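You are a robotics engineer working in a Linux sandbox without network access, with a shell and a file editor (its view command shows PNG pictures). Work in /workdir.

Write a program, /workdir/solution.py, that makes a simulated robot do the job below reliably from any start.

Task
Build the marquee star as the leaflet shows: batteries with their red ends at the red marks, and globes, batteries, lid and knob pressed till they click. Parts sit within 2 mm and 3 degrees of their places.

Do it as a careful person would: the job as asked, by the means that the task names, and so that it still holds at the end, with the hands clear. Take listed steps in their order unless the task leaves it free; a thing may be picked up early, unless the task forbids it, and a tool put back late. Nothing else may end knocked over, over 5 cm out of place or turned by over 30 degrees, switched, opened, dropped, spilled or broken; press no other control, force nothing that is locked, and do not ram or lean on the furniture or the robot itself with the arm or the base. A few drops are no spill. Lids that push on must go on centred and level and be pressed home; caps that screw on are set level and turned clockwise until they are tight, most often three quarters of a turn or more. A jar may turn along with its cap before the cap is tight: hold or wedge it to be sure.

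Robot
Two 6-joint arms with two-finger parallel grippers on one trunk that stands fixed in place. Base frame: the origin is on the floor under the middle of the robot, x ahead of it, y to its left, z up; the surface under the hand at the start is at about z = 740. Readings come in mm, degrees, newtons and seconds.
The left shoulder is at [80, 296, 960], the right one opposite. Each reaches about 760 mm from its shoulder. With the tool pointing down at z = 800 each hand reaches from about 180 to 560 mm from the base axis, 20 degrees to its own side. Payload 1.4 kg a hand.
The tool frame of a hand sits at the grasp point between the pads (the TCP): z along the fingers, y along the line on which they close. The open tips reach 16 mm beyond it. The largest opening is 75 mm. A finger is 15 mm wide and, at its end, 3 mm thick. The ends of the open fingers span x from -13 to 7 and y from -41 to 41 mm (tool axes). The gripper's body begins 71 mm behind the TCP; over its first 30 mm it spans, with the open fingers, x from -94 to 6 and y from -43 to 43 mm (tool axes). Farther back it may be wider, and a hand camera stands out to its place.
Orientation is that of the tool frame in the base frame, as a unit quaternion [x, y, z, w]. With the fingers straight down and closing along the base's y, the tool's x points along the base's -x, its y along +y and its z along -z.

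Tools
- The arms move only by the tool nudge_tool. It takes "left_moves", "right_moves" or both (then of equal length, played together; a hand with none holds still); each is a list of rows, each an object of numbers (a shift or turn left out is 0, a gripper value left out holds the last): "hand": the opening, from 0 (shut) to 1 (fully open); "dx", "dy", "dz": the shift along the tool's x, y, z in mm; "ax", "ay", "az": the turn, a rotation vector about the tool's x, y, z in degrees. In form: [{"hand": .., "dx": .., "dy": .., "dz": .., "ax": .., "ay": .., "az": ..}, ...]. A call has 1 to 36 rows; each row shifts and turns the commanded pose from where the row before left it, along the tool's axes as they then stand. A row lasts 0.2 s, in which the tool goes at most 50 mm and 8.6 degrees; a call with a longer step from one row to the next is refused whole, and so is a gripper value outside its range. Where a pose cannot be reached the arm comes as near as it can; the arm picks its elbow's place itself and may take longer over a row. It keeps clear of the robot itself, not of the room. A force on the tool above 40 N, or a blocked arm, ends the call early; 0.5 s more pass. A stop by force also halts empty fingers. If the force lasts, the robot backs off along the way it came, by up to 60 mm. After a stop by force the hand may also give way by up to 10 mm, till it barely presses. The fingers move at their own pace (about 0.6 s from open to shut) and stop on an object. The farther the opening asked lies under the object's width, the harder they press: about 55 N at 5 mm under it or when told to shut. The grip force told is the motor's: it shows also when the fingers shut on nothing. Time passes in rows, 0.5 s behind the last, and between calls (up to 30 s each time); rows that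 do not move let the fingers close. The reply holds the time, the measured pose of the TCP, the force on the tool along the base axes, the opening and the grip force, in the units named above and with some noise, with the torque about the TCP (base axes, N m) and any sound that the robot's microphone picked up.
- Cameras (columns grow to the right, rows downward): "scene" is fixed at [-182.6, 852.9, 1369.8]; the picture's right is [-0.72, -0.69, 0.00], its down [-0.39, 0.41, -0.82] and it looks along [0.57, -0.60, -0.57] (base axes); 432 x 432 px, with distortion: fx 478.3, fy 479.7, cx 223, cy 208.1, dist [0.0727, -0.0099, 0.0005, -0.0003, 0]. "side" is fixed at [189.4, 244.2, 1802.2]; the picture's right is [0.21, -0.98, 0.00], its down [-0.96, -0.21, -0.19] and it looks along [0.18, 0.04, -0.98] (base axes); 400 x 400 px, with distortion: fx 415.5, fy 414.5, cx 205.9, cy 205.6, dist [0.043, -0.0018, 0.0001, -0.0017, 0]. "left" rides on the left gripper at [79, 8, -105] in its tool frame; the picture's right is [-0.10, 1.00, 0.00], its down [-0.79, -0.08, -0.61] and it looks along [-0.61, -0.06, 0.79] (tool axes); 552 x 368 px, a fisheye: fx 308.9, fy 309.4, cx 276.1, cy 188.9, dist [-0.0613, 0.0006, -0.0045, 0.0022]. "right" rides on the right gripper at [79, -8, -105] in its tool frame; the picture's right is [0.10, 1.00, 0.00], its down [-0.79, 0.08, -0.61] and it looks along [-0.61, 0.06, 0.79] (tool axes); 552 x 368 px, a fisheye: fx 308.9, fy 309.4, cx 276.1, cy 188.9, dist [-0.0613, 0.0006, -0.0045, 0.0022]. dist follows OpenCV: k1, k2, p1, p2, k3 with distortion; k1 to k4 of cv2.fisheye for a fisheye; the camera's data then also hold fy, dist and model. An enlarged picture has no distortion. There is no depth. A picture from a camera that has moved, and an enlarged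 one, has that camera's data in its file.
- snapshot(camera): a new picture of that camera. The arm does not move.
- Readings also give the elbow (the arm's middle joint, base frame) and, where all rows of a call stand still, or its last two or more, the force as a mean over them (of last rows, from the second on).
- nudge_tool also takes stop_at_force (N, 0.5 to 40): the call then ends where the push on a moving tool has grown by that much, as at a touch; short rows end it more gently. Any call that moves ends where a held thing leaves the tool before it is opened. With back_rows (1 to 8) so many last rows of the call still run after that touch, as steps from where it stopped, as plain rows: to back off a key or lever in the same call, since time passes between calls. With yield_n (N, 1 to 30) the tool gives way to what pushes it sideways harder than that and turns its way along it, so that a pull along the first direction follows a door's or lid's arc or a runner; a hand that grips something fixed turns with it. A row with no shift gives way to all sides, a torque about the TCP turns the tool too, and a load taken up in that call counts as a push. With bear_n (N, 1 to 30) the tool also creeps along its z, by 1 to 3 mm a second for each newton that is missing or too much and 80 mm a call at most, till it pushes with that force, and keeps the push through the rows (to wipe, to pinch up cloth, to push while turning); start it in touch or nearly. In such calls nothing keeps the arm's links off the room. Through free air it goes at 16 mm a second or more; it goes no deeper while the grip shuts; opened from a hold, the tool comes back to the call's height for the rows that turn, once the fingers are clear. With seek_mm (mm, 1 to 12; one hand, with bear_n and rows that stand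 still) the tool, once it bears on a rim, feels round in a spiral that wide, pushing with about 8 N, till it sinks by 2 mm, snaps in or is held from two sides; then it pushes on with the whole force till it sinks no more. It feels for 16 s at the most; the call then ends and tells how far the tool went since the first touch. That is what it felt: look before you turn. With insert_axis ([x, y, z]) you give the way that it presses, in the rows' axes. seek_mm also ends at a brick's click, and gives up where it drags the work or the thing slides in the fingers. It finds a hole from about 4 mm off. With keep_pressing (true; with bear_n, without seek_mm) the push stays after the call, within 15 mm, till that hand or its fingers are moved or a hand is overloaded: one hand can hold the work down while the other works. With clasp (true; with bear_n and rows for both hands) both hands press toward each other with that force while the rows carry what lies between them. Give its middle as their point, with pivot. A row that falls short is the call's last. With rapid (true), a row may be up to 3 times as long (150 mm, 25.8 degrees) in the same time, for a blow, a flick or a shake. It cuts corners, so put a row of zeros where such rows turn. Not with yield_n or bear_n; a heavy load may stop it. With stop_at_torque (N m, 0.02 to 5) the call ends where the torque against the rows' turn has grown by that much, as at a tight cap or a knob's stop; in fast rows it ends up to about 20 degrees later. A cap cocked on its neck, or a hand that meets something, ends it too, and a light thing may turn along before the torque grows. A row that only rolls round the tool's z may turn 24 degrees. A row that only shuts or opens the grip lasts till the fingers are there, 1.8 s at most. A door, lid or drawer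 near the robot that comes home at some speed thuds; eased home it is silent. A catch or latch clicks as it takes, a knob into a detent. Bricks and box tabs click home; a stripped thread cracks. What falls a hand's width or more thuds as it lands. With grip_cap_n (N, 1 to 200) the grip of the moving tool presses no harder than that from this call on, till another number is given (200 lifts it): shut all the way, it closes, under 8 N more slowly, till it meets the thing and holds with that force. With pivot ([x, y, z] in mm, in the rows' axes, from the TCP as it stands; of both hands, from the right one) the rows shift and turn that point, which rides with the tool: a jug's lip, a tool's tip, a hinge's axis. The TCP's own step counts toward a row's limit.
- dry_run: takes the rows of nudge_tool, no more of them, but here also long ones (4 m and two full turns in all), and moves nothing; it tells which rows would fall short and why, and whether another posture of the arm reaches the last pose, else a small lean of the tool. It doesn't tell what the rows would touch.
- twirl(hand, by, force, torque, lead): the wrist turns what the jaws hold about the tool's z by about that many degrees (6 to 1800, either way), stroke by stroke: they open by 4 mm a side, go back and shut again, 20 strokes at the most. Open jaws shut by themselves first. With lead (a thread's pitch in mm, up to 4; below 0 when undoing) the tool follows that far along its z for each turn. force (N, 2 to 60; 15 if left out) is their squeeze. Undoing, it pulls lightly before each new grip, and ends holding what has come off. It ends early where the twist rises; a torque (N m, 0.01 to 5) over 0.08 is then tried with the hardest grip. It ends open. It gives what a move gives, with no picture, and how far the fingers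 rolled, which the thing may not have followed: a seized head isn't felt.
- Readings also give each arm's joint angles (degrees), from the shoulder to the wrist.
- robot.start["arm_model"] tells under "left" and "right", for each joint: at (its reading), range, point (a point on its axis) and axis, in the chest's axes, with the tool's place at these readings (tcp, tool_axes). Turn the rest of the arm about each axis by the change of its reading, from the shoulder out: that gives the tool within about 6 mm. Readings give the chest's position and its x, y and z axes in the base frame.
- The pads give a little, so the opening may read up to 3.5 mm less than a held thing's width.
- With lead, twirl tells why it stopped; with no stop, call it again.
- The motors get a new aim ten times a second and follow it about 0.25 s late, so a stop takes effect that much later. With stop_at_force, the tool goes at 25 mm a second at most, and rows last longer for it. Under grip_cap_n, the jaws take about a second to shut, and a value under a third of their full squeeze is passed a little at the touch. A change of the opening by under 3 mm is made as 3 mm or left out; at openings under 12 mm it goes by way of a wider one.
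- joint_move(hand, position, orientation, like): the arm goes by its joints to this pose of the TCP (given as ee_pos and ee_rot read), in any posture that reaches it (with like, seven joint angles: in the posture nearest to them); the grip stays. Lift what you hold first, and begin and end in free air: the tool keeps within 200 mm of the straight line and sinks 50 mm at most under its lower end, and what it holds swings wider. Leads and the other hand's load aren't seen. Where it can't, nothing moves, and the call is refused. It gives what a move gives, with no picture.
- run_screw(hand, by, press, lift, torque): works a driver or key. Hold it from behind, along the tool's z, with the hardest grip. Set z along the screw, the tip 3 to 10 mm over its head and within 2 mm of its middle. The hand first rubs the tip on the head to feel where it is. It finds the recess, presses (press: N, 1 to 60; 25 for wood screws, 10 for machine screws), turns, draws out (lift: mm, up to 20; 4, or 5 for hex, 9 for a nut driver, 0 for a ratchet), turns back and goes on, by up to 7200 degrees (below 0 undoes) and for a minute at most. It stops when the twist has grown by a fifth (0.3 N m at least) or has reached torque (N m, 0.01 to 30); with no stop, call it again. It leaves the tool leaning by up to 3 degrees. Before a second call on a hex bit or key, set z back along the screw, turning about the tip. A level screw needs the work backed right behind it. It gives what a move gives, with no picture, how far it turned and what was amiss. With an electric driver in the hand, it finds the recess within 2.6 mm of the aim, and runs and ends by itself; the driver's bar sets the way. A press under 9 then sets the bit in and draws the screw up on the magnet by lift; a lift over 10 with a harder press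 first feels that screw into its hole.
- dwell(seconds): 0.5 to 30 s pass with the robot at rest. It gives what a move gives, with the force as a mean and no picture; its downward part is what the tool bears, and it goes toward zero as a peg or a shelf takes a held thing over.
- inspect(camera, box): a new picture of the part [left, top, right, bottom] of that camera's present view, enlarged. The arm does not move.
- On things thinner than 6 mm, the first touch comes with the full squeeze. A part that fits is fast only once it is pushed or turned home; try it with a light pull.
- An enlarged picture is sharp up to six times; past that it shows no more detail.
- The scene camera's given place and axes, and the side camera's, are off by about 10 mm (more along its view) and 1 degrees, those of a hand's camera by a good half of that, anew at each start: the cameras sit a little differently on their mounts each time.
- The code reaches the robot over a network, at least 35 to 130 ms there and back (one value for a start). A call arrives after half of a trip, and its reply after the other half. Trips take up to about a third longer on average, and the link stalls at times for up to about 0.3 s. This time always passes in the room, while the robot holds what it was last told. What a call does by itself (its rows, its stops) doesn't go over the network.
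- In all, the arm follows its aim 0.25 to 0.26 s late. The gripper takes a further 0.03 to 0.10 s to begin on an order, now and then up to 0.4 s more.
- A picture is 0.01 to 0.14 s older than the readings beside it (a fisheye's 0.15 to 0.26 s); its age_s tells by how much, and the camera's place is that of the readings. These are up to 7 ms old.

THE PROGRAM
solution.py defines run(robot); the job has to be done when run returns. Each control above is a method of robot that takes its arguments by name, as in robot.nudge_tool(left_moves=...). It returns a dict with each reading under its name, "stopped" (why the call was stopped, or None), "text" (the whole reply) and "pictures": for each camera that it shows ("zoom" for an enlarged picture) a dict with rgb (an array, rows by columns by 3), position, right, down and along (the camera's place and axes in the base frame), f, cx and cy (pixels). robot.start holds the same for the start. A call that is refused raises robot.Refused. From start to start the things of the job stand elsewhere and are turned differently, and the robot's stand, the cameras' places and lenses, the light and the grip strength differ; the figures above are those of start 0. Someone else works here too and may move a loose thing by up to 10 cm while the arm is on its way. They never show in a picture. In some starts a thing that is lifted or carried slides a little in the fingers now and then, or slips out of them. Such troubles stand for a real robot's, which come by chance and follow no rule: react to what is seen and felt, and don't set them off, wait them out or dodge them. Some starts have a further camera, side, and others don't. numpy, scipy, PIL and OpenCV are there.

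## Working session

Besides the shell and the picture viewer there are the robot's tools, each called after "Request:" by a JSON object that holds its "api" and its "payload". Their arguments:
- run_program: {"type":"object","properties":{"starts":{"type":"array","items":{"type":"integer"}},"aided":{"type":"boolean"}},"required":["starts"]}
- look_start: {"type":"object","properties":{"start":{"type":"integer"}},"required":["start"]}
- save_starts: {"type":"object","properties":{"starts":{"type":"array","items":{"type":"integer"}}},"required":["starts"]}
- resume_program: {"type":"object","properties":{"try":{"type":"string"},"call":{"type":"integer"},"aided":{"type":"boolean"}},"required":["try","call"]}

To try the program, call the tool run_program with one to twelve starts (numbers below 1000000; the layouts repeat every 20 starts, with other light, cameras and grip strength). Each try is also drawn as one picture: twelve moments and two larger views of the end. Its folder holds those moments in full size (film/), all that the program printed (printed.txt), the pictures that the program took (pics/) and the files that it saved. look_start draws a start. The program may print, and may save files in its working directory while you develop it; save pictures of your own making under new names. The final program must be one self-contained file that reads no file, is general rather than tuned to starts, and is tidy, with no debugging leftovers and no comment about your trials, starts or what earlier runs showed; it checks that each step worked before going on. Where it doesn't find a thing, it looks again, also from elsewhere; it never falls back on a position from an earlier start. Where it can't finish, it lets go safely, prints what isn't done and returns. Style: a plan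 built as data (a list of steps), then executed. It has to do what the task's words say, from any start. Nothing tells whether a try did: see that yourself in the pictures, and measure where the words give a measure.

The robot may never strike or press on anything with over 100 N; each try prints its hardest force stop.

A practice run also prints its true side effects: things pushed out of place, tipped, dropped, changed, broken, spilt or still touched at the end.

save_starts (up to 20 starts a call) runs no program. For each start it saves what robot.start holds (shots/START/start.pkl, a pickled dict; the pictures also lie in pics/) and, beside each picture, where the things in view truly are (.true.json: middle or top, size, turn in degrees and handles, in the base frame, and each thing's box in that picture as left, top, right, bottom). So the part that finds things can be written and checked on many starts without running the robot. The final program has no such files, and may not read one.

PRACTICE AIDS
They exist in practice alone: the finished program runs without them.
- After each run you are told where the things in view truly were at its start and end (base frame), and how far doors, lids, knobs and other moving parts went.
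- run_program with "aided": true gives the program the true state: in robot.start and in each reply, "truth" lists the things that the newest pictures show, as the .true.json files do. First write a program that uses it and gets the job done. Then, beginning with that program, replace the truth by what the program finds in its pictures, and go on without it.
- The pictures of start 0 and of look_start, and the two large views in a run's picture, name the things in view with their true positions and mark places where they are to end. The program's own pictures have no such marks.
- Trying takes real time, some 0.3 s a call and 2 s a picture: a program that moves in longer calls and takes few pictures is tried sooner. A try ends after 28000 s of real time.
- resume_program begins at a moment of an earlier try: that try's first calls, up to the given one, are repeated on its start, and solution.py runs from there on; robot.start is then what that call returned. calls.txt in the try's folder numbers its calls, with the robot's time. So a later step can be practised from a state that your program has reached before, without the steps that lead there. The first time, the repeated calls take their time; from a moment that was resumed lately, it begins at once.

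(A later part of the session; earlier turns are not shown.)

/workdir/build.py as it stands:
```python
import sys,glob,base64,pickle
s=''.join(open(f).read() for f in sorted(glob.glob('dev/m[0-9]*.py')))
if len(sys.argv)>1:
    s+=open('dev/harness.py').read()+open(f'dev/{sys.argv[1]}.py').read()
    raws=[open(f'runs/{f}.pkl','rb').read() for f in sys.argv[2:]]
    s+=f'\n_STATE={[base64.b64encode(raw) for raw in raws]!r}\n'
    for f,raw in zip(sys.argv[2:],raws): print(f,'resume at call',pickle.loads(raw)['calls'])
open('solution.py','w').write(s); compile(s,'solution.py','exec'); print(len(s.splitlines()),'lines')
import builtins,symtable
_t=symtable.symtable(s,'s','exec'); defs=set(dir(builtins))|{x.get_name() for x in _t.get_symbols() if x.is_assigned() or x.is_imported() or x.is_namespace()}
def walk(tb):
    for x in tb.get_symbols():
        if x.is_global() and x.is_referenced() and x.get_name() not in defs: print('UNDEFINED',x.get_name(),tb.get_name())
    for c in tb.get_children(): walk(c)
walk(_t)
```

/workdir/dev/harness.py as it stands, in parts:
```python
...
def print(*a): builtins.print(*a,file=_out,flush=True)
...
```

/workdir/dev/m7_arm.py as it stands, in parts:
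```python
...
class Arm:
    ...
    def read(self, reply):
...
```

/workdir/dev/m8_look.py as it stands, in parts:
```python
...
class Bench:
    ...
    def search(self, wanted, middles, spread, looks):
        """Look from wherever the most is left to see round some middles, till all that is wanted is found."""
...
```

```bash
cd /workdir && head -c 29000 dev/m9*.py
```

```text
# ----------------------------------------------------------------------------
# Handling the parts
# ----------------------------------------------------------------------------

ELBOW_ROOM = 230.0      # how far ahead of the robot the lowest slot should lie for the hand and its camera
FARTHEST_DRAW = 40.0    # how far the backboard may be moved for that
PRESSES = (4, 8, 13, 18, 23, 28)
GUESSES = ((-0.4, 0), (-1.3, 0), (0.8, 0), (-0.4, 1.3), (-0.4, -1.3), (-2.3, 0), (1.9, 0))  # along and across the sight


def aligned(kind, tool, held, goal):
    """The tool pose nearest to a given one at which a part, so held, lies at its goal."""
    R = (tool @ held)[:3, :3]
    R = swing(R[:, 2], goal[:3, 2]) @ R
    if kind.period:
        spin = heading(goal[:3, :3].T @ R[:, 0])
        R = goal[:3, :3] @ rz(spin - wrap(spin, kind.period))
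    return pose(goal[:3, 3], R) @ inv(held)


def close(A, B, within):
    return max(norm(A[:3, 3] - B[:3, 3]), turn_between(A, B)) < within


def easiest(arms, tools, width, ground, extra=0.0):
    """The arm and the tool pose, out of many, that cost the least."""
    costs = np.array([strain(arm, tools, width, ground, 0, True) + extra
                      + np.abs(arm.joints_for(tools) - arm.joints).max(1) / 50 for arm in arms])
    if np.isinf(costs.min()):
        raise Trouble('no hand can get there')
    a, best = np.unravel_index(costs.argmin(), costs.shape)
    return arms[a], tools[best]


def describe(fit, guess):
    return f'share {fit.share:.2f} length {fit.length:.0f} off {untwist(inv(guess) @ fit.place)}'


class Builder(Bench):
    def __init__(self, robot):
        super().__init__(robot)
        self.done, self.drawn = [], 0.0

    def move_board(self, place):
        self.board.place = place
        for thing in self.seated():
            thing.place = place @ thing.seat

    def forget(self, thing):
        if thing is not self.board:
            self.things.remove(thing)
        self.lost.append(thing)
        self.unsearched[thing.kind][:] = 1

    def hover(self, arm, tool, width=None):
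        if not close(raised(tool, HOVER), arm.tool, 60):
            arm.trim = 0.0
        self.use(arm).approach(raised(tool, HOVER), 9, self.ground(), width)

    def fit_board(self, arm):
        """Fit the backboard with all that is on it: where it was, or else anywhere near."""
        solids = BOARD.solids + [solid.moved(thing.seat) for thing in self.seated() for solid in thing.kind.solids]
        guess, own = levelled(self.board.place, TABLE), [self.board, *self.seated()]
        shot = arm.picture(around(apply(guess, BOARD_MARKS), 15))
        fit = self.fit(arm, shot, solids, guess, [6, 6, 3, 0.7, 0.7, 2], 6, own)
        note(f'board {describe(fit, guess)}', fit=fit)
        if fit.share < 0.72 and fit.length > 150:
            shot = arm.picture()
            places = [guess] + [place for _, place in scan(*shot, solids, 360, TABLE, 'table', hand_mask(arm), 4)]
            wide = max((self.fit(arm, shot, solids, place, [20, 20, 3, 0.7, 0.7, 8], 20, own) for place in places
                        if norm(place[:3, 3] - guess[:3, 3]) < 150), key=lambda fit: fit.support)
            note(f'board widely {describe(wide, guess)}', fit=wide)
            if wide.share > max(fit.share + 0.1, 0.7) and wide.length > 300:
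                shot = arm.picture(around(apply(wide.place, BOARD_MARKS), 15))
                fit = self.fit(arm, shot, solids, wide.place, [4, 4, 3, 0.7, 0.7, 2], 4, own)
        return fit

    def sight_board(self, arm):
        fit = self.fit_board(arm)
        if fit.length > 150:
            if fit.share < 0.6:
                self.forget(self.board)
                raise Trouble('the backboard is not where it was')
            self.move_board(fit.place)

    def find_board(self):
        for arm, rank in itertools.product(self.arms, (0, 15)):
            joints = lookouts(arm, self.ground())
            seen = sights(arm, joints, around(apply(self.board.place, BOARD_MARKS), 60)).mean(1)
            self.use(arm).travel(joints[np.argsort(-seen)[rank]], self.ground(), OPEN)
            fit = self.fit_board(arm)
            if fit.share > 0.65 and fit.length > 400:
                return self.move_board(fit.place)
        raise Trouble('the backboard is not in sight')

    def find_lost(self):
        """Look for each lost thing from where the hands are, then round where it was last, then everywhere."""
        while self.lost:
            thing = self.lost.pop()
            if thing is self.board:
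                self.find_board()
                continue
            arm = min(self.arms, key=lambda arm: norm(arm.tool[:3, 3] - thing.position))
            self.examine(arm, [thing.kind])
            self.search([thing.kind], thing.position[:2], (60, 60), 3)
            self.search([thing.kind], thing.position[:2], (200, 250), 5)

    def sight_part(self, arm, part, reach):
        """A part can only lie at certain heights; what it seems to lie off from them is the arm's error."""
        view, _ = arm.picture(around(apply(part.place, part.kind.points), reach + 6))
        guess = part.place
        for _ in range(2):
            fit = self.fit_resting(arm, (view, arm.camera), part.kind, guess, reach, [part])
            error = 0.0 if self.on_board(fit.place[:3, 3]) else self.level(part.kind, fit.place) - fit.place[2, 3]
            note(f'sight {part.kind.name} {describe(fit, part.place)} at {fit.place[:3, 3]} axis {fit.place[:3, 2]} error {error:.1f} hue {fit.hue_miss:.2f}', fit=fit)
            if fit.share < 0.5 or abs(arm.trim + error) > 10:
                break
            arm.trim, guess, reach = arm.trim + error, raised(fit.place, error), 3
            fit.place = guess
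            if abs(error) < 2.5:
                break
        if not convincing(part.kind, fit, expected=True):
            self.forget(part)
            raise Trouble(f'the {part.kind.name} is not where it was')
        part.place, part.necks = fit.place, fit.necks
        if part.kind is KNOB and part.place[2, 2] > 0.9:
            part.place = pose(part.position)

    def sight_load(self, arm, again=False):
        """See how the part sits in the fingers.

        Its distance from the camera is hard to see, and so is the knob's tilt. Where a part doesn't stand out,
        it is taken to sit as it did.
        """
        part, _ = arm.load
        kind, guess = part.kind, part.place
        shot = arm.picture(around(apply(guess, kind.points), 10))
        axes = swing(arm.tool[:3, 2], guess[:3, 3] - arm.camera[:3, 3]) @ arm.tool[:3, :3]
        spread = np.array([1, 0.6, 0.3, 1, 2, 1] if again and kind.small else [1.5, 0.6, 1.5, 2, 5, 2])
        spread[3:] *= 0.2 if kind is KNOB else 1
        fit = self.fit(arm, shot, kind.solids, guess, spread, 5, [part], axes)
        note(f'held {kind.name} {describe(fit, guess)} in tool {(inv(arm.tool) @ fit.place)[:3, 3]}', fit=fit)
        if fit.share < 0.65:
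            pads = arm.tool @ pose([0, 0, 11])
            slipped = max((self.fit(arm, shot, kind.solids, raised(pads @ pose(R=ry(angle)) @ inv(pads) @ guess, -drop),
                                    [4, 1, 3, 4, 12, 4], 6, [part], axes) for angle in (-20, 0, 20) for drop in (0, 6)),
                          key=lambda fit: fit.support)
            note(f'slipped? {describe(slipped, guess)}', fit=slipped)
            fit = slipped if slipped.share > max(fit.share + 0.15, 0.68) else fit
        if fit.share > 0.5:
            part.place, arm.load = fit.place, (part, inv(fit.place) @ arm.tool)

    def pick(self, part, leg):
        """Tells whether the part was taken; it is not if a close look calls for another plan."""
        arm, kind, take = leg.arm, part.kind, leg.take
        for reach in (9, 4, 4):
            self.hover(arm, take, leg.width + 25)
            self.sight_part(arm, part, reach)
            planned, take = take, aligned(kind, take, inv(leg.grasp), part.place)
            cost = strain(arm, take, leg.width + SLACK, Ground([t for t in self.things if t is not part]), leg.spare - 1)
            note(f'take changes by {untwist(inv(planned) @ take)} cost {cost:.1f}')
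            if np.isinf(cost) or turn_between(leg.take, take) > 25:
                return False
            if close(planned, take, 9):
                break
        arm.settle(take, HOVER, 1.5, (0, 0, 12), leg.width + SLACK, again=12)
        grasp = inv(part.place) @ arm.tool @ pose([0, (inv(arm.tool) @ take)[1, 3], 0])
        arm.grip(0)
        note(f'gripped width {arm.width} for {leg.width} miss {arm.miss(take)} force {arm.force}')
        if abs(arm.width + 1 - leg.width) > 3.5 or arm.width < EMPTY:
            raise Trouble(f'the fingers did not get hold of the {kind.name}')
        arm.load, part.origin, part.pushed, part.necks = (part, grasp), arm.tool, 0, None
        arm.plumb(HOVER)
        note(f'lifted width {arm.width} force {arm.force}')
        return True

    def let_go(self, arm):
        arm.load = None
        arm.grip(arm.width + 1.5 + SLACK)
        arm.plumb(HOVER)

    def lower(self, arm, put):
        """From above a tool pose, bring the part down till it rests on something, and let it go."""
        part, grasp = arm.load
        point = inv(grasp)[:3, 3]
        arm.settle(raised(put, 7), HOVER - 7, 2.5, point, tries=2, limit=np.inf)
        arm.touch()
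        note(f'set down miss {arm.miss(put, point)} force {arm.force}')
        self.let_go(arm)
        if part.kind in GLOBES and part.place[2, 2] > 0.9:
            part.place = pose(part.position - NECK_END * (part.place[:3, 2] - UP))
        if not self.on_board(part.position):
            part.place[2, 3] = self.level(part.kind, part.place)

    def set_down(self, leg):
        """Leave the part on its way, turned as nearly as can be as the next leg needs it."""
        arm, goal = leg.arm, leg.put @ inv(leg.grasp)
        self.hover(arm, leg.put)
        self.sight_load(arm)
        part, held = arm.load[0], inv(arm.load[1])
        change = untwist(inv(leg.put) @ aligned(part.kind, leg.put, held, goal))
        options = [pose(goal[:3, 3], leg.put[:3, :3] @ turn(share * change[3:])) @ pose(-held[:3, 3])
                   for share in (1, 0.7, 0.35, 0)]
        costs = strain(arm, np.array(options), leg.width + SLACK, self.ground())
        note(f'set-down changes by {change} costs {costs} tilt {angle_between(goal[:3, 2], UP):.0f}')
        self.lower(arm, options[np.argmin(np.minimum(costs, 99) + [3.1, 4, 5, 3 + 3 * np.isfinite(costs).any()])])

    def line_up(self, leg, step, put, attempt):
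        """Bring the part to just above where it goes in. Gives the tool's pose at the seat, and the part's foot.

        The farther the arm reaches, the more it drifts outward on its way down, so it aims short by as much.
        """
        arm, kind, clear = leg.arm, step.kind, step.kind.entry + 4
        out, away = ((put[:3, 3] - origin) * [1, 1, 0] for origin in (SHOULDERS[arm.name], apply(put, SIGHT_LINE[0])))
        lead = rz(heading(away)) @ [*GUESSES[attempt], 0] - unit(out) * np.clip((norm(out) - 330) / 230, -0.3, 1)
        for look in range(4):
            self.sight_load(arm, look > 0)
            held = inv(arm.load[1])
            planned, put = put, aligned(kind, put, held, shifted(self.board.place @ step.seat, lead))
            foot = apply(held, [0, 0, kind.points[:, 2].min()])
            cost = strain(arm, raised(put, step.loose), leg.width + SLACK, self.ground())
            note(f'put changes by {untwist(inv(planned) @ put)} cost {cost:.1f} miss {arm.miss(put, foot)} turn {turn_between(arm.tool, put):.1f} lead {lead}')
            if np.isinf(cost) and not close(leg.put, put, 7):
                raise Trouble(f'the {kind.name} sits awkwardly in the hand')
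            if look and norm(arm.miss(put, foot)[:2]) < 0.5 + 0.3 * look and turn_between(arm.tool, put) < 1.5:
                break
            arm.settle(raised(put, clear), 8 if look or attempt else HOVER - clear, 0.7, foot, limit=6)
        return put, foot

    def insert(self, leg, step):
        """Bring the part into its seat; if it comes to rest on a rim, lift it and aim anew."""
        arm, put, kind, clicks = leg.arm, leg.put, step.kind, leg.arm.clicks
        self.hover(arm, put)
        for attempt in range(len(GUESSES)):
            self.sight_board(arm)
            put, foot = self.line_up(leg, step, put, attempt)
            arm.plumb(step.loose - arm.miss(put, foot)[2] - 4 * (not kind.small))
            note(f'down miss {arm.miss(put, foot)} force {arm.force}')
            if step.loose:
                return
            arm.press(foot, PRESSES[:4 if step.clicks else 1], ceiling=apply(put, foot)[2] + 0.65 * kind.entry)
            height = arm.miss(put, foot)[2]
            note(f'relaxed miss {arm.miss(put, foot)} force {arm.force}')
            if arm.clicks > clicks or height < 0.5 * kind.entry or (attempt > 1 and not step.clicks):
                return
            arm.plumb(kind.entry + 10 - height)
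        raise Trouble(f'the {kind.name} does not go in')

    def sight_seat(self, arm, part, step, height=0.0):
        """Look at a part that was let go at its seat. Gives how far it lies from that, across and in height.

        If the robot's stand hides it, it is taken to lie where it was let go.
        """
        self.sight_board(arm)
        seat = aligned(part.kind, part.place, np.eye(4), self.board.place @ step.seat)
        guess, across = raised(seat, height), 1.5 if part.kind.small else 3
        shot = arm.picture(around(apply(guess, part.kind.points), 14))
        fit = self.fit(arm, shot, part.kind.solids, guess, [across, across, 4, 4, 4, 4], 6, [part])
        note(f'check {part.kind.name} {describe(fit, seat)}', fit=fit)
        hidden = fit.length < 1.5 * part.kind.radius
        if fit.share < 0.5 and not hidden:
            self.forget(part)
            raise Trouble(f'the {part.kind.name} is not at its seat')
        part.place = guess if hidden else fit.place
        off = inv(seat) @ part.place
        return norm(off[:2, 3]), (apply(off, part.kind.points) - part.kind.points)[:, 2].max()

    def mark_home(self, part, step, seat=None):
        part.seat = aligned(part.kind, inv(self.board.place) @ part.place, np.eye(4), step.seat) if seat is None else seat
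        self.move_board(self.board.place)
        self.done.append(step)

    @contextlib.contextmanager
    def listening(self, arm, part, step):
        """Whatever else happens meanwhile, a part that is heard to click is home."""
        clicks = arm.clicks
        try:
            yield
        finally:
            if step.clicks and arm.clicks > clicks:
                arm.load = None
                self.mark_home(part, step)

    def lodged(self, step):
        """The part that lies loose in a step's seat and is worth a push, if there is one."""
        for part in self.loose(step.kind) if step.clicks else []:
            seat = aligned(part.kind, part.place, np.eye(4), self.board.place @ step.seat)
            if part.pushed < 4 and norm((part.position - seat[:3, 3])[:2]) < 5 and turn_between(seat, part.place) < 20:
                return part

    def push_home(self, part, step):
        """Press on a part with the shut fingertips, as plumb as can be.

        Without a click it is home only if it lies right in its seat after one such push, and bears a second.
        """
        kind, seat, ground = part.kind, self.board.place @ step.seat, Ground([t for t in self.things if t is not part])
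        tools = (seat @ kind.twins[:, None] @ kind.pushes).reshape(-1, 4, 4)
        part.pushed += 1
        arm, tool = easiest(self.arms, tools, 0, ground, 100 * (1 + tools[:, 2, 2]))
        rise = np.clip(part.position[2] - seat[2, 3], 0, kind.entry)
        arm.failures.append(tool)
        self.hover(arm, raised(tool, rise), OPEN)
        across, height = self.sight_seat(arm, part, step, rise)
        if across > 5:
            raise Trouble(f'the {kind.name} lies beside its seat')
        top = shifted(tool, part.position - seat[:3, 3])
        with self.listening(arm, part, step):
            arm.settle(raised(top, 4), HOVER - 4, 1, TIP, 0)
            arm.plumb(-6)
            borne = arm.press(TIP, PRESSES[1:], floor=apply(top, TIP)[2] - height - 6)
        if borne and part.pushed > 1 and across < 2 and height < 1.5 and step not in self.done:
            self.mark_home(part, step)
        if step in self.done:
            arm.failures.pop()
        arm.plumb(HOVER)

    def finish(self, leg, step):
        """Put the held part in and let it go. A part that doesn't click is measured where it lies."""
        arm, (part, _) = leg.arm, leg.arm.load
        with self.listening(arm, part, step):
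            self.insert(leg, step)
            self.let_go(arm)
        if not step.clicks:
            arm.approach(arm.tool, 9, width=OPEN)
            across, height = self.sight_seat(arm, part, step)
            if across > 2 or height > 4:
                raise Trouble(f'the {part.kind.name} lies {across:.1f} mm beside and {height:.1f} mm above its seat')
            self.mark_home(part, step, levelled(inv(self.board.place) @ part.place, step.seat[2, 3]))

    def make_room(self, lack):
        """Draw the backboard away from the robot's stand, by the globe that is farthest from it."""
        globe = max((t for t in self.seated() if t.kind in GLOBES), key=lambda t: t.position[0])
        ground, shift = Ground([t for t in self.things if t is not globe]), np.array([lack, 0, 0])
        tools = (globe.place @ globe.kind.twins[:, None] @ globe.kind.grasps[globe.kind.widths == 2 * BALL]).reshape(-1, 4, 4)
        arm, tool = easiest(self.arms, tools, 2 * BALL + SLACK, ground)
        grasp = inv(self.board.place) @ tool
        self.hover(arm, tool, OPEN)
        self.sight_board(arm)
        arm.settle(self.board.place @ grasp, HOVER, 1.5, (0, 0, 12), 2 * BALL + SLACK, again=12)
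        arm.grip(0)
        start = arm.tool[:3, 3]
        if abs(arm.width + 1 - 2 * BALL) < 3.5:
            arm.slide(shift)
        self.move_board(shifted(self.board.place, (arm.tool[:3, 3] - start) * [1, 1, 0]))
        self.drawn += max(arm.tool[0, 3] - start[0], 5)
        note(f'drawn by {arm.tool[:3, 3] - start} for {lack:.0f}')
        self.let_go(arm)
        self.hover(arm, self.board.place @ grasp, OPEN)
        self.sight_board(arm)

    def clear_hands(self):
        """After trouble: put back what is still held, and get the hands up."""
        for arm in self.arms:
            if arm.load and arm.width < EMPTY:
                self.forget(arm.load[0])
                arm.load = None
            low = self.ground().gaps(arm.tool[None], hand_points(arm.width), (10,))[0][0] < 18
            if low and not arm.load:
                self.let_go(arm)
            elif arm.load:
                arm.plumb(HOVER * (0.2 + 0.8 * low))
                self.hover(arm, arm.load[0].origin)
                self.lower(arm, arm.load[0].origin)

    def advance(self, step):
        """Take a step's part one leg further on its way."""
        if self.lodged(step):
            return self.push_home(self.lodged(step), step)
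        lack = min(ELBOW_ROOM - apply(self.board.place, [*SLOTS[2], 0])[0], FARTHEST_DRAW - self.drawn)
        if step.kind in (BATTERY, LID, KNOB) and lack > 12:
            return self.make_room(lack)
        if not self.loose(step.kind):
            self.search([step.kind], [support.position[:2] for support in self.found(*SUPPORTS)], (170, 200), 10)
        if not self.loose(step.kind):
            raise Trouble(f'no {step.kind.name} is in sight')
        seat, parts = raised(self.board.place @ step.seat, step.loose), self.strays(step.kind) or self.loose(step.kind)
        for spare in (1, 0.3, -1):
            legs = {part: first_leg(self.arms, self.things, part, seat, spare) for part in parts}
            part = min(legs, key=lambda part: legs[part].cost)
            leg = legs[part]
            if np.isfinite(leg.cost):
                break
        note(f'LEG {step.title}: {leg.arm.name} cost {leg.cost:.1f} last {leg.last} w {leg.width} take {leg.take[:3, 3]} z {leg.take[:3, 2]} put {leg.put[:3, 3]} z {leg.put[:3, 2]}')
        if not np.isfinite(leg.cost):
            self.forget(part)
            raise Trouble(f'no hand can get at the {step.kind.name}')
        if step.kind is LINER:
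            self.hover(leg.arm, leg.put, OPEN)
            self.sight_board(leg.arm)
        leg.arm.failures.append(leg.take)
        if self.pick(part, leg):
            leg.arm.failures[-1] = leg.put
            if leg.last:
                self.finish(leg, step)
            else:
                self.set_down(leg)
            leg.arm.failures.pop()

    def carry_out(self, steps):
        """Do one of some steps whose order is free, and give it. After trouble the next one has its turn, but
        a part that has strayed onto the backboard comes first."""
        count = len(self.done)
        for _ in range(24):
            try:
                self.clear_hands()
                self.find_lost()
                steps.sort(key=lambda step: (not self.lodged(step), not self.strays(step.kind)))
                self.advance(steps[0])
            except Trouble as trouble:
                print(f'{steps[0].title}: {trouble}')
                steps = steps[1:] + steps[:1]
            if len(self.done) > count:
                return self.done[-1]
        raise Trouble('it takes too many tries')

    def withdraw(self):
        for _ in range(3):
            try:
                self.clear_hands()
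                return self.use(None)
            except Trouble as trouble:
                print(f'withdrawing: {trouble}')


# ----------------------------------------------------------------------------
# The plan, in the leaflet's order. Seats are given in the backboard's frame
# ----------------------------------------------------------------------------

@dataclass(eq=False)
class Step:
    """Within a stage the order is free. A part with a loose height is let go that high above its seat, and then
    pushed home with the fingertips."""
    stage: int
    title: str
    kind: Kind
    seat: np.ndarray
    clicks: bool = True
    loose: float = 0.0


PLAN = [
    Step(1, 'glitter liner over the sockets', LINER, pose([0, 0, 11.4]), clicks=False),
    Step(2, 'rim round the liner', RIM, pose([0, 0, 5]), clicks=False),
    Step(3, 'white globe at the top', WHITE_GLOBE, pose([*SOCKETS[0], 31.5])),
    Step(3, 'pink globe on the left', PINK_GLOBE, pose([*SOCKETS[1], 31.5])),
    Step(3, 'pink globe on the right', PINK_GLOBE, pose([*SOCKETS[2], 31.5])),
    Step(3, 'white globe at the lower left', WHITE_GLOBE, pose([*SOCKETS[3], 31.5])),
    Step(3, 'white globe at the lower right', WHITE_GLOBE, pose([*SOCKETS[4], 31.5])),
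    Step(4, 'middle battery', BATTERY, pose([*SLOTS[1], 14.5]), loose=8),
    Step(4, 'upper battery', BATTERY, pose([*SLOTS[0], 14.5]), loose=8),
    Step(4, 'lower battery', BATTERY, pose([*SLOTS[2], 14.5]), loose=8),
    Step(5, 'battery lid', LID, pose([*SLOTS[1], 16])),
    Step(6, 'dimmer knob', KNOB, pose([*SHAFT, 11.2])),
]


def run(robot):
    builder, to_do = Builder(robot), list(PLAN)
    try:
        builder.survey()
        while to_do:
            step = builder.carry_out([step for step in to_do if step.stage == to_do[0].stage])
            to_do.remove(step)
            print(f'done: {step.title}')
    except Trouble as trouble:
        print(f'stopped, because {trouble}')
        print('not done: ' + ', '.join(step.title for step in to_do))
    builder.withdraw()
```

```bash
cd /workdir && cp -r dev dev_bak8 && python3 build.py x1 && cat tr.sh lg.sh
```

```text
2058 lines
#!/bin/bash
# tr.sh run : troubles in short
for d in runs/$1*; do echo "== $d"; grep -v "^ *[0-9]* *[0-9.]* \(  \|[a-zL]\|CHECK\)" $d/out.txt | grep -v "yaw.*axis\|^ *File\|^    \|^$\|heard: snap$\|REPLY stops so far[^/]*$\|heard: snap . stops\|Traceback\|first touch" | sed 's/^ *\([0-9]*\) *[0-9.]* DONE \([0-9]*\).*/D\2@\1/' | cut -c1-${2:-170} | uniq -c | sed 's/^ *1 //' | tr '\n' '|' ; echo; done
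#!/bin/bash
# lg.sh run [from-pattern] 
sed -n "/${2:-.}/,\$p" runs/$1/out.txt | cut -c1-${3:-150} | grep -v "^ *File\|^    [a-z~]\|^ *~"
```

Request:
{"api": "run_program", "payload": {"starts": [57,16,97,96,77,116], "aided": true}}

```text
start 57: the program ran to its end; ended at 1248 s after 504 calls; force stops 0; side effects: none; picture: runs/033_start57/film.png
truly, at the start (base frame, mm): star backboard middle [320.0, 223.0, 751.0], turned -94.0 degrees; glitter liner middle [315.0, 502.0, 775.0], turned -88.0 degrees; star rim middle [316.0, 502.0, 759.0], turned -88.0 degrees; white globe middle [462.0, 69.0, 758.0], turned 72.0 degrees; pink globe middle [513.0, -46.0, 752.0], turned -155.0 degrees; white globe middle [533.0, -120.0, 752.0], turned 121.0 degrees; white globe middle [397.0, 16.0, 758.0], turned 93.0 degrees; pink globe middle [392.0, -37.0, 758.0], turned 77.0 degrees; battery middle [246.0, 15.0, 760.0], turned -90.0 degrees; battery middle [290.0, 15.0, 760.0], turned -90.0 degrees; battery middle [334.0, 15.0, 760.0], turned -90.0 degrees; battery lid middle [257.0, -94.0, 755.0], turned 101.0 degrees; dimmer knob middle [323.0, -104.0, 754.0], turned 51.0 degrees; folded teal t-shirt middle [530.0, -404.0, 771.0], turned -89.0 degrees; marquee leaflet middle [632.0, 246.0, 873.0], turned -95.0 degrees; folded teal t-shirt middle [540.0, -400.0, 750.0], turned -91.0 degrees
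truly, at the end (base frame, mm): star backboard middle [345.0, 221.0, 751.0], turned -95.0 degrees; glitter liner middle [364.0, 225.0, 760.0], turned 49.0 degrees; star rim middle [373.0, 209.0, 758.0], turned -167.0 degrees; white globe middle [324.0, 191.0, 769.0], turned 173.0 degrees; pink globe middle [383.0, 166.0, 769.0], turned -1.0 degrees; white globe middle [424.0, 214.0, 769.0], turned -7.0 degrees; white globe middle [330.0, 254.0, 769.0], turned -7.0 degrees; pink globe middle [392.0, 269.0, 769.0], turned -49.0 degrees; battery middle [245.0, 244.0, 754.0], turned -95.0 degrees; battery middle [263.0, 242.0, 754.0], turned -95.0 degrees; battery middle [227.0, 245.0, 754.0], turned -95.0 degrees; battery lid middle [245.0, 244.0, 765.0], turned 85.0 degrees; dimmer knob middle [240.0, 184.0, 759.0], turned 130.0 degrees; star tray middle [311.0, 501.0, 753.0], turned -88.0 degrees; folded teal t-shirt middle [530.0, -404.0, 771.0], turned -89.0 degrees; folded teal t-shirt middle [540.0, -400.0, 750.0], turned -91.0 degrees
all steps done

start 16: the program ran to its end; ended at 1044 s after 438 calls; force stops 0; side effects: none; picture: runs/033_start16/film.png
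truly, at the start (base frame, mm): star backboard middle [296.0, 168.0, 751.0], turned -91.0 degrees; glitter liner middle [333.0, 464.0, 775.0], turned -98.0 degrees; star rim middle [333.0, 464.0, 759.0], turned -98.0 degrees; white globe middle [403.0, -19.0, 758.0], turned 83.0 degrees; pink globe middle [451.0, -126.0, 759.0], turned -118.0 degrees; white globe middle [404.0, -228.0, 758.0], turned 86.0 degrees; white globe middle [374.0, -73.0, 761.0], turned -98.0 degrees; pink globe middle [374.0, -114.0, 758.0], turned 98.0 degrees; battery middle [240.0, -28.0, 760.0], turned -98.0 degrees; battery middle [284.0, -35.0, 760.0], turned -98.0 degrees; battery middle [327.0, -41.0, 760.0], turned -98.0 degrees; battery lid middle [271.0, -144.0, 755.0], turned 57.0 degrees; dimmer knob middle [316.0, -216.0, 754.0], turned 85.0 degrees; globe tray middle [329.0, -102.0, 749.0], turned -98.0 degrees; marquee leaflet middle [637.0, 173.0, 873.0], turned -90.0 degrees; star tray middle [328.0, 465.0, 753.0], turned -98.0 degrees
truly, at the end (base frame, mm): star backboard middle [393.0, 160.0, 751.0], turned -89.0 degrees; glitter liner middle [411.0, 165.0, 760.0], turned 55.0 degrees; star rim middle [429.0, 160.0, 758.0], turned -89.0 degrees; white globe middle [375.0, 191.0, 769.0], turned 30.0 degrees; pink globe middle [436.0, 109.0, 769.0], turned -162.0 degrees; white globe middle [375.0, 128.0, 769.0], turned 139.0 degrees; white globe middle [473.0, 161.0, 769.0], turned 142.0 degrees; pink globe middle [435.0, 212.0, 769.0], turned 50.0 degrees; battery middle [273.0, 173.0, 754.0], turned -90.0 degrees; battery middle [309.0, 173.0, 754.0], turned -89.0 degrees; battery middle [291.0, 173.0, 754.0], turned -90.0 degrees; battery lid middle [292.0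, 173.0, 765.0], turned 91.0 degrees; dimmer knob middle [292.0, 113.0, 759.0], turned -34.0 degrees; star tray middle [328.0, 465.0, 753.0], turned -98.0 degrees; folded teal t-shirt middle [530.0, -455.0, 771.0], turned -89.0 degrees; folded teal t-shirt middle [540.0, -451.0, 750.0], turned -91.0 degrees
all steps done

start 97: the program ran to its end; ended at 1198 s after 507 calls; force stops 0; side effects: none; picture: runs/033_start97/film.png
truly, at the start (base frame, mm): star backboard middle [321.0, 223.0, 751.0], turned -94.0 degrees; glitter liner middle [315.0, 501.0, 775.0], turned -88.0 degrees; star rim middle [316.0, 501.0, 759.0], turned -88.0 degrees; white globe middle [462.0, 69.0, 758.0], turned 72.0 degrees; pink globe middle [513.0, -47.0, 752.0], turned -155.0 degrees; white globe middle [533.0, -120.0, 752.0], turned 121.0 degrees; white globe middle [397.0, 16.0, 758.0], turned 93.0 degrees; pink globe middle [392.0, -37.0, 758.0], turned 77.0 degrees; battery middle [246.0, 15.0, 760.0], turned -90.0 degrees; battery middle [290.0, 15.0, 760.0], turned -90.0 degrees; battery middle [334.0, 15.0, 760.0], turned -90.0 degrees; battery lid middle [257.0, -94.0, 755.0], turned 101.0 degrees; dimmer knob middle [323.0, -104.0, 754.0], turned 51.0 degrees; folded teal t-shirt middle [530.0, -405.0, 771.0], turned -89.0 degrees; folded teal t-shirt middle [540.0, -401.0, 750.0], turned -91.0 degrees; globe tray middle [345.0, -45.0, 749.0], turned -90.0 degrees
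truly, at the end (base frame, mm): star backboard middle [346.0, 222.0, 751.0], turned -95.0 degrees; glitter liner middle [363.0, 215.0, 760.0], turned 121.0 degrees; star rim middle [375.0, 228.0, 758.0], turned -23.0 degrees; white globe middle [325.0, 192.0, 769.0], turned 141.0 degrees; pink globe middle [393.0, 269.0, 769.0], turned 65.0 degrees; white globe middle [425.0, 214.0, 769.0], turned -110.0 degrees; white globe middle [331.0, 255.0, 769.0], turned 148.0 degrees; pink globe middle [384.0, 166.0, 769.0], turned -88.0 degrees; battery middle [229.0, 247.0, 754.0], turned -96.0 degrees; battery middle [246.0, 245.0, 754.0], turned -95.0 degrees; battery middle [264.0, 243.0, 754.0], turned -96.0 degrees; battery lid middle [247.0, 245.0, 765.0], turned 85.0 degrees; dimmer knob middle [241.0, 185.0, 759.0], turned -53.0 degrees; star tray middle [311.0, 501.0, 753.0], turned -88.0 degrees; folded teal t-shirt middle [530.0, -405.0, 771.0], turned -89.0 degrees; folded teal t-shirt middle [540.0, -401.0, 750.0], turned -91.0 degrees
all steps done

start 96: the program ran to its end; ended at 1112 s after 447 calls; force stops 0; side effects: none; picture: runs/033_start96/film.png
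truly, at the start (base frame, mm): star backboard middle [296.0, 168.0, 751.0], turned -91.0 degrees; glitter liner middle [333.0, 464.0, 775.0], turned -98.0 degrees; star rim middle [333.0, 464.0, 759.0], turned -98.0 degrees; white globe middle [403.0, -19.0, 758.0], turned 83.0 degrees; pink globe middle [451.0, -126.0, 759.0], turned -118.0 degrees; white globe middle [404.0, -228.0, 758.0], turned 86.0 degrees; white globe middle [374.0, -73.0, 761.0], turned -98.0 degrees; pink globe middle [374.0, -114.0, 758.0], turned 98.0 degrees; battery middle [240.0, -28.0, 760.0], turned -98.0 degrees; battery middle [284.0, -35.0, 760.0], turned -98.0 degrees; battery middle [327.0, -41.0, 760.0], turned -98.0 degrees; battery lid middle [271.0, -144.0, 755.0], turned 57.0 degrees; dimmer knob middle [316.0, -216.0, 754.0], turned 85.0 degrees; globe tray middle [329.0, -102.0, 749.0], turned -98.0 degrees; marquee leaflet middle [637.0, 173.0, 873.0], turned -90.0 degrees; folded teal t-shirt middle [530.0, -455.0, 771.0], turned -89.0 degrees
truly, at the end (base frame, mm): star backboard middle [347.0, 161.0, 751.0], turned -91.0 degrees; glitter liner middle [364.0, 156.0, 760.0], turned 124.0 degrees; star rim middle [382.0, 161.0, 758.0], turned -92.0 degrees; white globe middle [329.0, 194.0, 769.0], turned -61.0 degrees; pink globe middle [390.0, 212.0, 769.0], turned -5.0 degrees; white globe middle [328.0, 130.0, 769.0], turned -67.0 degrees; white globe middle [426.0, 159.0, 769.0], turned -125.0 degrees; pink globe middle [388.0, 109.0, 769.0], turned 7.0 degrees; battery middle [246.0, 178.0, 754.0], turned -91.0 degrees; battery middle [264.0, 178.0, 754.0], turned -90.0 degrees; battery middle [228.0, 179.0, 754.0], turned -91.0 degrees; battery lid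 middle [246.0, 178.0, 765.0], turned 88.0 degrees; dimmer knob middle [244.0, 118.0, 759.0], turned -27.0 degrees; star tray middle [328.0, 465.0, 753.0], turned -98.0 degrees; folded teal t-shirt middle [530.0, -455.0, 771.0], turned -89.0 degrees; folded teal t-shirt middle [540.0, -451.0, 750.0], turned -91.0 degrees
all steps done

start 77: the program ran to its end; ended at 1168 s after 486 calls; force stops 0; side effects: none; picture: runs/033_start77/film.png
truly, at the start (base frame, mm): star backboard middle [321.0, 223.0, 751.0], turned -94.0 degrees; glitter liner middle [315.0, 501.0, 775.0], turned -88.0 degrees; star rim middle [316.0, 501.0, 759.0], turned -88.0 degrees; white globe middle [462.0, 69.0, 758.0], turned 72.0 degrees; pink globe middle [513.0, -47.0, 752.0], turned -155.0 degrees; white globe middle [533.0, -120.0, 752.0], turned 121.0 degrees; white globe middle [397.0, 16.0, 758.0], turned 93.0 degrees; pink globe middle [392.0, -37.0, 758.0], turned 77.0 degrees; battery middle [246.0, 15.0, 760.0], turned -90.0 degrees; battery middle [290.0, 15.0, 760.0], turned -90.0 degrees; battery middle [334.0, 15.0, 760.0], turned -90.0 degrees; battery lid middle [257.0, -94.0, 755.0], turned 101.0 degrees; dimmer knob middle [323.0, -104.0, 754.0], turned 51.0 degrees; globe tray middle [345.0, -45.0, 749.0], turned -90.0 degrees; marquee leaflet middle [632.0, 245.0, 873.0], turned -95.0 degrees; star tray middle [311.0, 501.0, 753.0], turned -88.0 degrees
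truly, at the end (base frame, mm): star backboard middle [344.0, 221.0, 751.0], turned -95.0 degrees; glitter liner middle [362.0, 226.0, 760.0], turned 49.0 degrees; star rim middle [372.0, 209.0, 758.0], turned -167.0 degrees; white globe middle [323.0, 191.0, 769.0], turned 134.0 degrees; pink globe middle [390.0, 269.0, 769.0], turned 71.0 degrees; white globe middle [423.0, 214.0, 769.0], turned -58.0 degrees; white globe middle [329.0, 254.0, 769.0], turned 148.0 degrees; pink globe middle [382.0, 166.0, 769.0], turned 50.0 degrees; battery middle [244.0, 244.0, 754.0], turned -95.0 degrees; battery middle [226.0, 245.0, 754.0], turned -95.0 degrees; battery middle [262.0, 242.0, 754.0], turned -94.0 degrees; battery lid middle [244.0, 244.0, 765.0], turned 85.0 degrees; dimmer knob middle [239.0, 184.0, 759.0], turned -54.0 degrees; star tray middle [311.0, 501.0, 753.0], turned -88.0 degrees; folded teal t-shirt middle [530.0, -405.0, 771.0], turned -89.0 degrees; folded teal t-shirt middle [540.0, -401.0, 750.0], turned -91.0 degrees
all steps done

start 116: the program ran to its end; ended at 1062 s after 442 calls; force stops 0; side effects: none; picture: runs/033_start116/film.png
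truly, at the start (base frame, mm): star backboard middle [296.0, 168.0, 751.0], turned -91.0 degrees; glitter liner middle [333.0, 464.0, 775.0], turned -98.0 degrees; star rim middle [333.0, 464.0, 759.0], turned -98.0 degrees; white globe middle [403.0, -19.0, 758.0], turned 83.0 degrees; pink globe middle [451.0, -126.0, 759.0], turned -118.0 degrees; white globe middle [404.0, -228.0, 758.0], turned 86.0 degrees; white globe middle [374.0, -73.0, 761.0], turned -98.0 degrees; pink globe middle [374.0, -114.0, 758.0], turned 98.0 degrees; battery middle [240.0, -28.0, 760.0], turned -98.0 degrees; battery middle [284.0, -35.0, 760.0], turned -98.0 degrees; battery middle [327.0, -41.0, 760.0], turned -98.0 degrees; battery lid middle [271.0, -144.0, 755.0], turned 57.0 degrees; dimmer knob middle [316.0, -216.0, 754.0], turned 85.0 degrees; globe tray middle [329.0, -102.0, 749.0], turned -98.0 degrees; folded teal t-shirt middle [530.0, -455.0, 771.0], turned -89.0 degrees; folded teal t-shirt middle [540.0, -451.0, 750.0], turned -91.0 degrees
truly, at the end (base frame, mm): star backboard middle [349.0, 142.0, 751.0], turned -93.0 degrees; glitter liner middle [366.0, 136.0, 760.0], turned 123.0 degrees; star rim middle [366.0, 147.0, 758.0], turned 52.0 degrees; white globe middle [332.0, 175.0, 769.0], turned 50.0 degrees; pink globe middle [394.0, 191.0, 769.0], turned 39.0 degrees; white globe middle [329.0, 111.0, 769.0], turned 165.0 degrees; white globe middle [428.0, 138.0, 769.0], turned -65.0 degrees; pink globe middle [389.0, 89.0, 769.0], turned 98.0 degrees; battery middle [248.0, 161.0, 754.0], turned -92.0 degrees; battery middle [266.0, 160.0, 754.0], turned -92.0 degrees; battery middle [230.0, 162.0, 754.0], turned -92.0 degrees; battery lid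 middle [248.0, 161.0, 765.0], turned 88.0 degrees; dimmer knob middle [245.0, 101.0, 759.0], turned -172.0 degrees; star tray middle [328.0, 465.0, 753.0], turned -98.0 degrees; folded teal t-shirt middle [530.0, -455.0, 771.0], turned -89.0 degrees; folded teal t-shirt middle [540.0, -451.0, 750.0], turned -91.0 degrees
all steps done
```

```bash
cd /workdir && ./tr.sh 033 && for s in 16 96 116 57 97 77; do echo == $s; grep -n "drawn\|^backboard\|board widely" runs/033_start$s/out.txt | cut -c1-170; grep -c snap runs/033_start$s/out.txt; cat runs/033_start$s/printed.txt | tail -5; done
```

```text
== runs/033_start116
D0@115|D1@136|D2@154|D3@191|D4@227|D5@277|D6@325|D7@351|D8@375|D9@398|D10@417|D11@440|real 1729.3087601661682 cpu 166.374229592|
== runs/033_start16
D0@113|D1@132|D2@167|D3@199|D4@233|D5@283|D6@322|D7@345|D8@369|D9@393|D10@416|D11@436|real 1723.0862975120544 cpu 171.499767637|
== runs/033_start57
D0@121|D1@141|white globe at the top: the white globe is not where it was|D2@220|D3@245|pink globe on the right: the pink globe is not where it was|D4@299|D5@335|D6@384|D7@419|D8@442|D9@465|D10@483|D11@502|real 1941.6146731376648 cpu 214.314416511|
== runs/033_start77
D0@121|D1@140|D2@175|D3@210|D4@260|D5@309|D6@358|D7@395|D8@420|D9@444|D10@466|D11@484|real 1847.7809200286865 cpu 174.261050745|
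== runs/033_start96
D0@114|D1@133|D2@153|D3@189|D4@238|D5@285|D6@334|D7@360|D8@384|D9@409|D10@427|D11@445|real 1761.2696855068207 cpu 191.164397639|
== runs/033_start97
D0@134|D1@164|D2@202|D3@235|D4@287|D5@331|D6@380|D7@416|D8@439|D9@466|D10@484|D11@505|real 1962.642172574997 cpu 193.023124054|
== 16
91:backboard [322.91 168.44 740.  ] yaw -91 axis [0. 0. 1.]
111:  92  191.0 board widely share 0.90 length 1322 off [ 6.61 96.8  -0.75 -0.07  0.08  1.24] [f056]
10
all steps done
== 96
85:backboard [324.29 168.72 740.  ] yaw -91 axis [0. 0. 1.]
105:  95  206.1 board widely share 0.90 length 1208 off [ 7.08 51.3  -0.76 -0.02 -0.08 -0.91] [f049]
10
all steps done
== 116
86:backboard [323.9  167.81 740.  ] yaw -91 axis [0. 0. 1.]
106:  96  201.7 board widely share 0.92 length 1246 off [26.43 52.66 -0.85  0.06  0.09 -2.36] [f054]
10
all steps done
== 57
92:backboard [346.39 221.88 740.  ] yaw -94 axis [0. 0. 1.]
347: 323  858.3 board widely share 0.82 length 1246 off [ 2.07 -0.03 -0.98 -0.45 -0.44  0.06] [f109]
401: 373  993.0 board widely share 0.85 length 1786 off [ 0.32 -1.04 -1.05 -0.66 -0.11 -0.37] [f121]
416: 388 1016.2 board widely share 0.74 length 2133 off [-0.37 -0.72 -0.88 -0.23  0.41  0.06] [f125]
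418: 392 1028.1 drawn by [25.98 -0.53  0.03] for 27
420: 397 1035.5 board widely share 0.76 length 2134 off [ 0.77 -0.88 -1.18 -0.2   0.33 -0.44] [f127]
10
all steps done
== 97
104:backboard [344.36 221.86 740.  ] yaw -94 axis [0. 0. 1.]
292: 275  663.1 board widely share 0.79 length 1349 off [ 0.38 -1.   -0.52 -0.76 -0.33 -0.06] [f098]
415: 387  967.6 drawn by [27.26 -0.53  0.26] for 30
518: 493 1171.2 board widely share 0.82 length 2519 off [ 0.73 -1.34 -0.89 -0.57 -0.   -0.2 ] [f153]
10
all steps done
== 77
98:backboard [346.08 221.44 740.  ] yaw -94 axis [0. 0. 1.]
378: 362  921.9 board widely share 0.77 length 2102 off [ 0.06 -0.13 -1.04 -0.36 -0.27 -0.1 ] [f112]
380: 366  932.9 drawn by [24.43 -0.49  0.28] for 27
382: 371  940.2 board widely share 0.78 length 2160 off [ 1.27 -0.94 -0.96 -0.33 -0.3  -0.59] [f114]
10
all steps done
```

```bash
cd /workdir && cat > lf.py <<'EOF'
import glob,re,cv2,numpy as np
seen={}
for d in sorted(glob.glob('runs/0[23]*_start*')):
    s=int(d.split('start')[1])%20
    try: t=open(d+'/out.txt').read()
    except: continue
    m=re.search(r'confirm leaflet True.*\[(f\d+)\]',t)
    if m: seen[s]=f'{d}/{m[1]}.jpg'
print(sorted(seen))
ims=[]
for s in range(20):
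    im=cv2.imread(seen[s]) if s in seen else np.zeros((10,10,3),np.uint8)
    im=cv2.resize(im,(380,280)); cv2.putText(im,str(s),(5,25),0,0.9,(0,0,255),2); ims.append(im)
cv2.imwrite('v/a.png',np.vstack([np.hstack(ims[i:i+5]) for i in range(0,20,5)]))
EOF
python3 lf.py; python3 -m pyflakes --version; python3 -m pylint --version; python3 --version
```

```text
[0, 1, 2, 3, 4, 5, 6, 7, 8, 9, 10, 11, 12, 13, 14, 15, 16, 17, 18, 19]
Python 3.13.15
python3.13: No module named pyflakes
python3.13: No module named pylint
```

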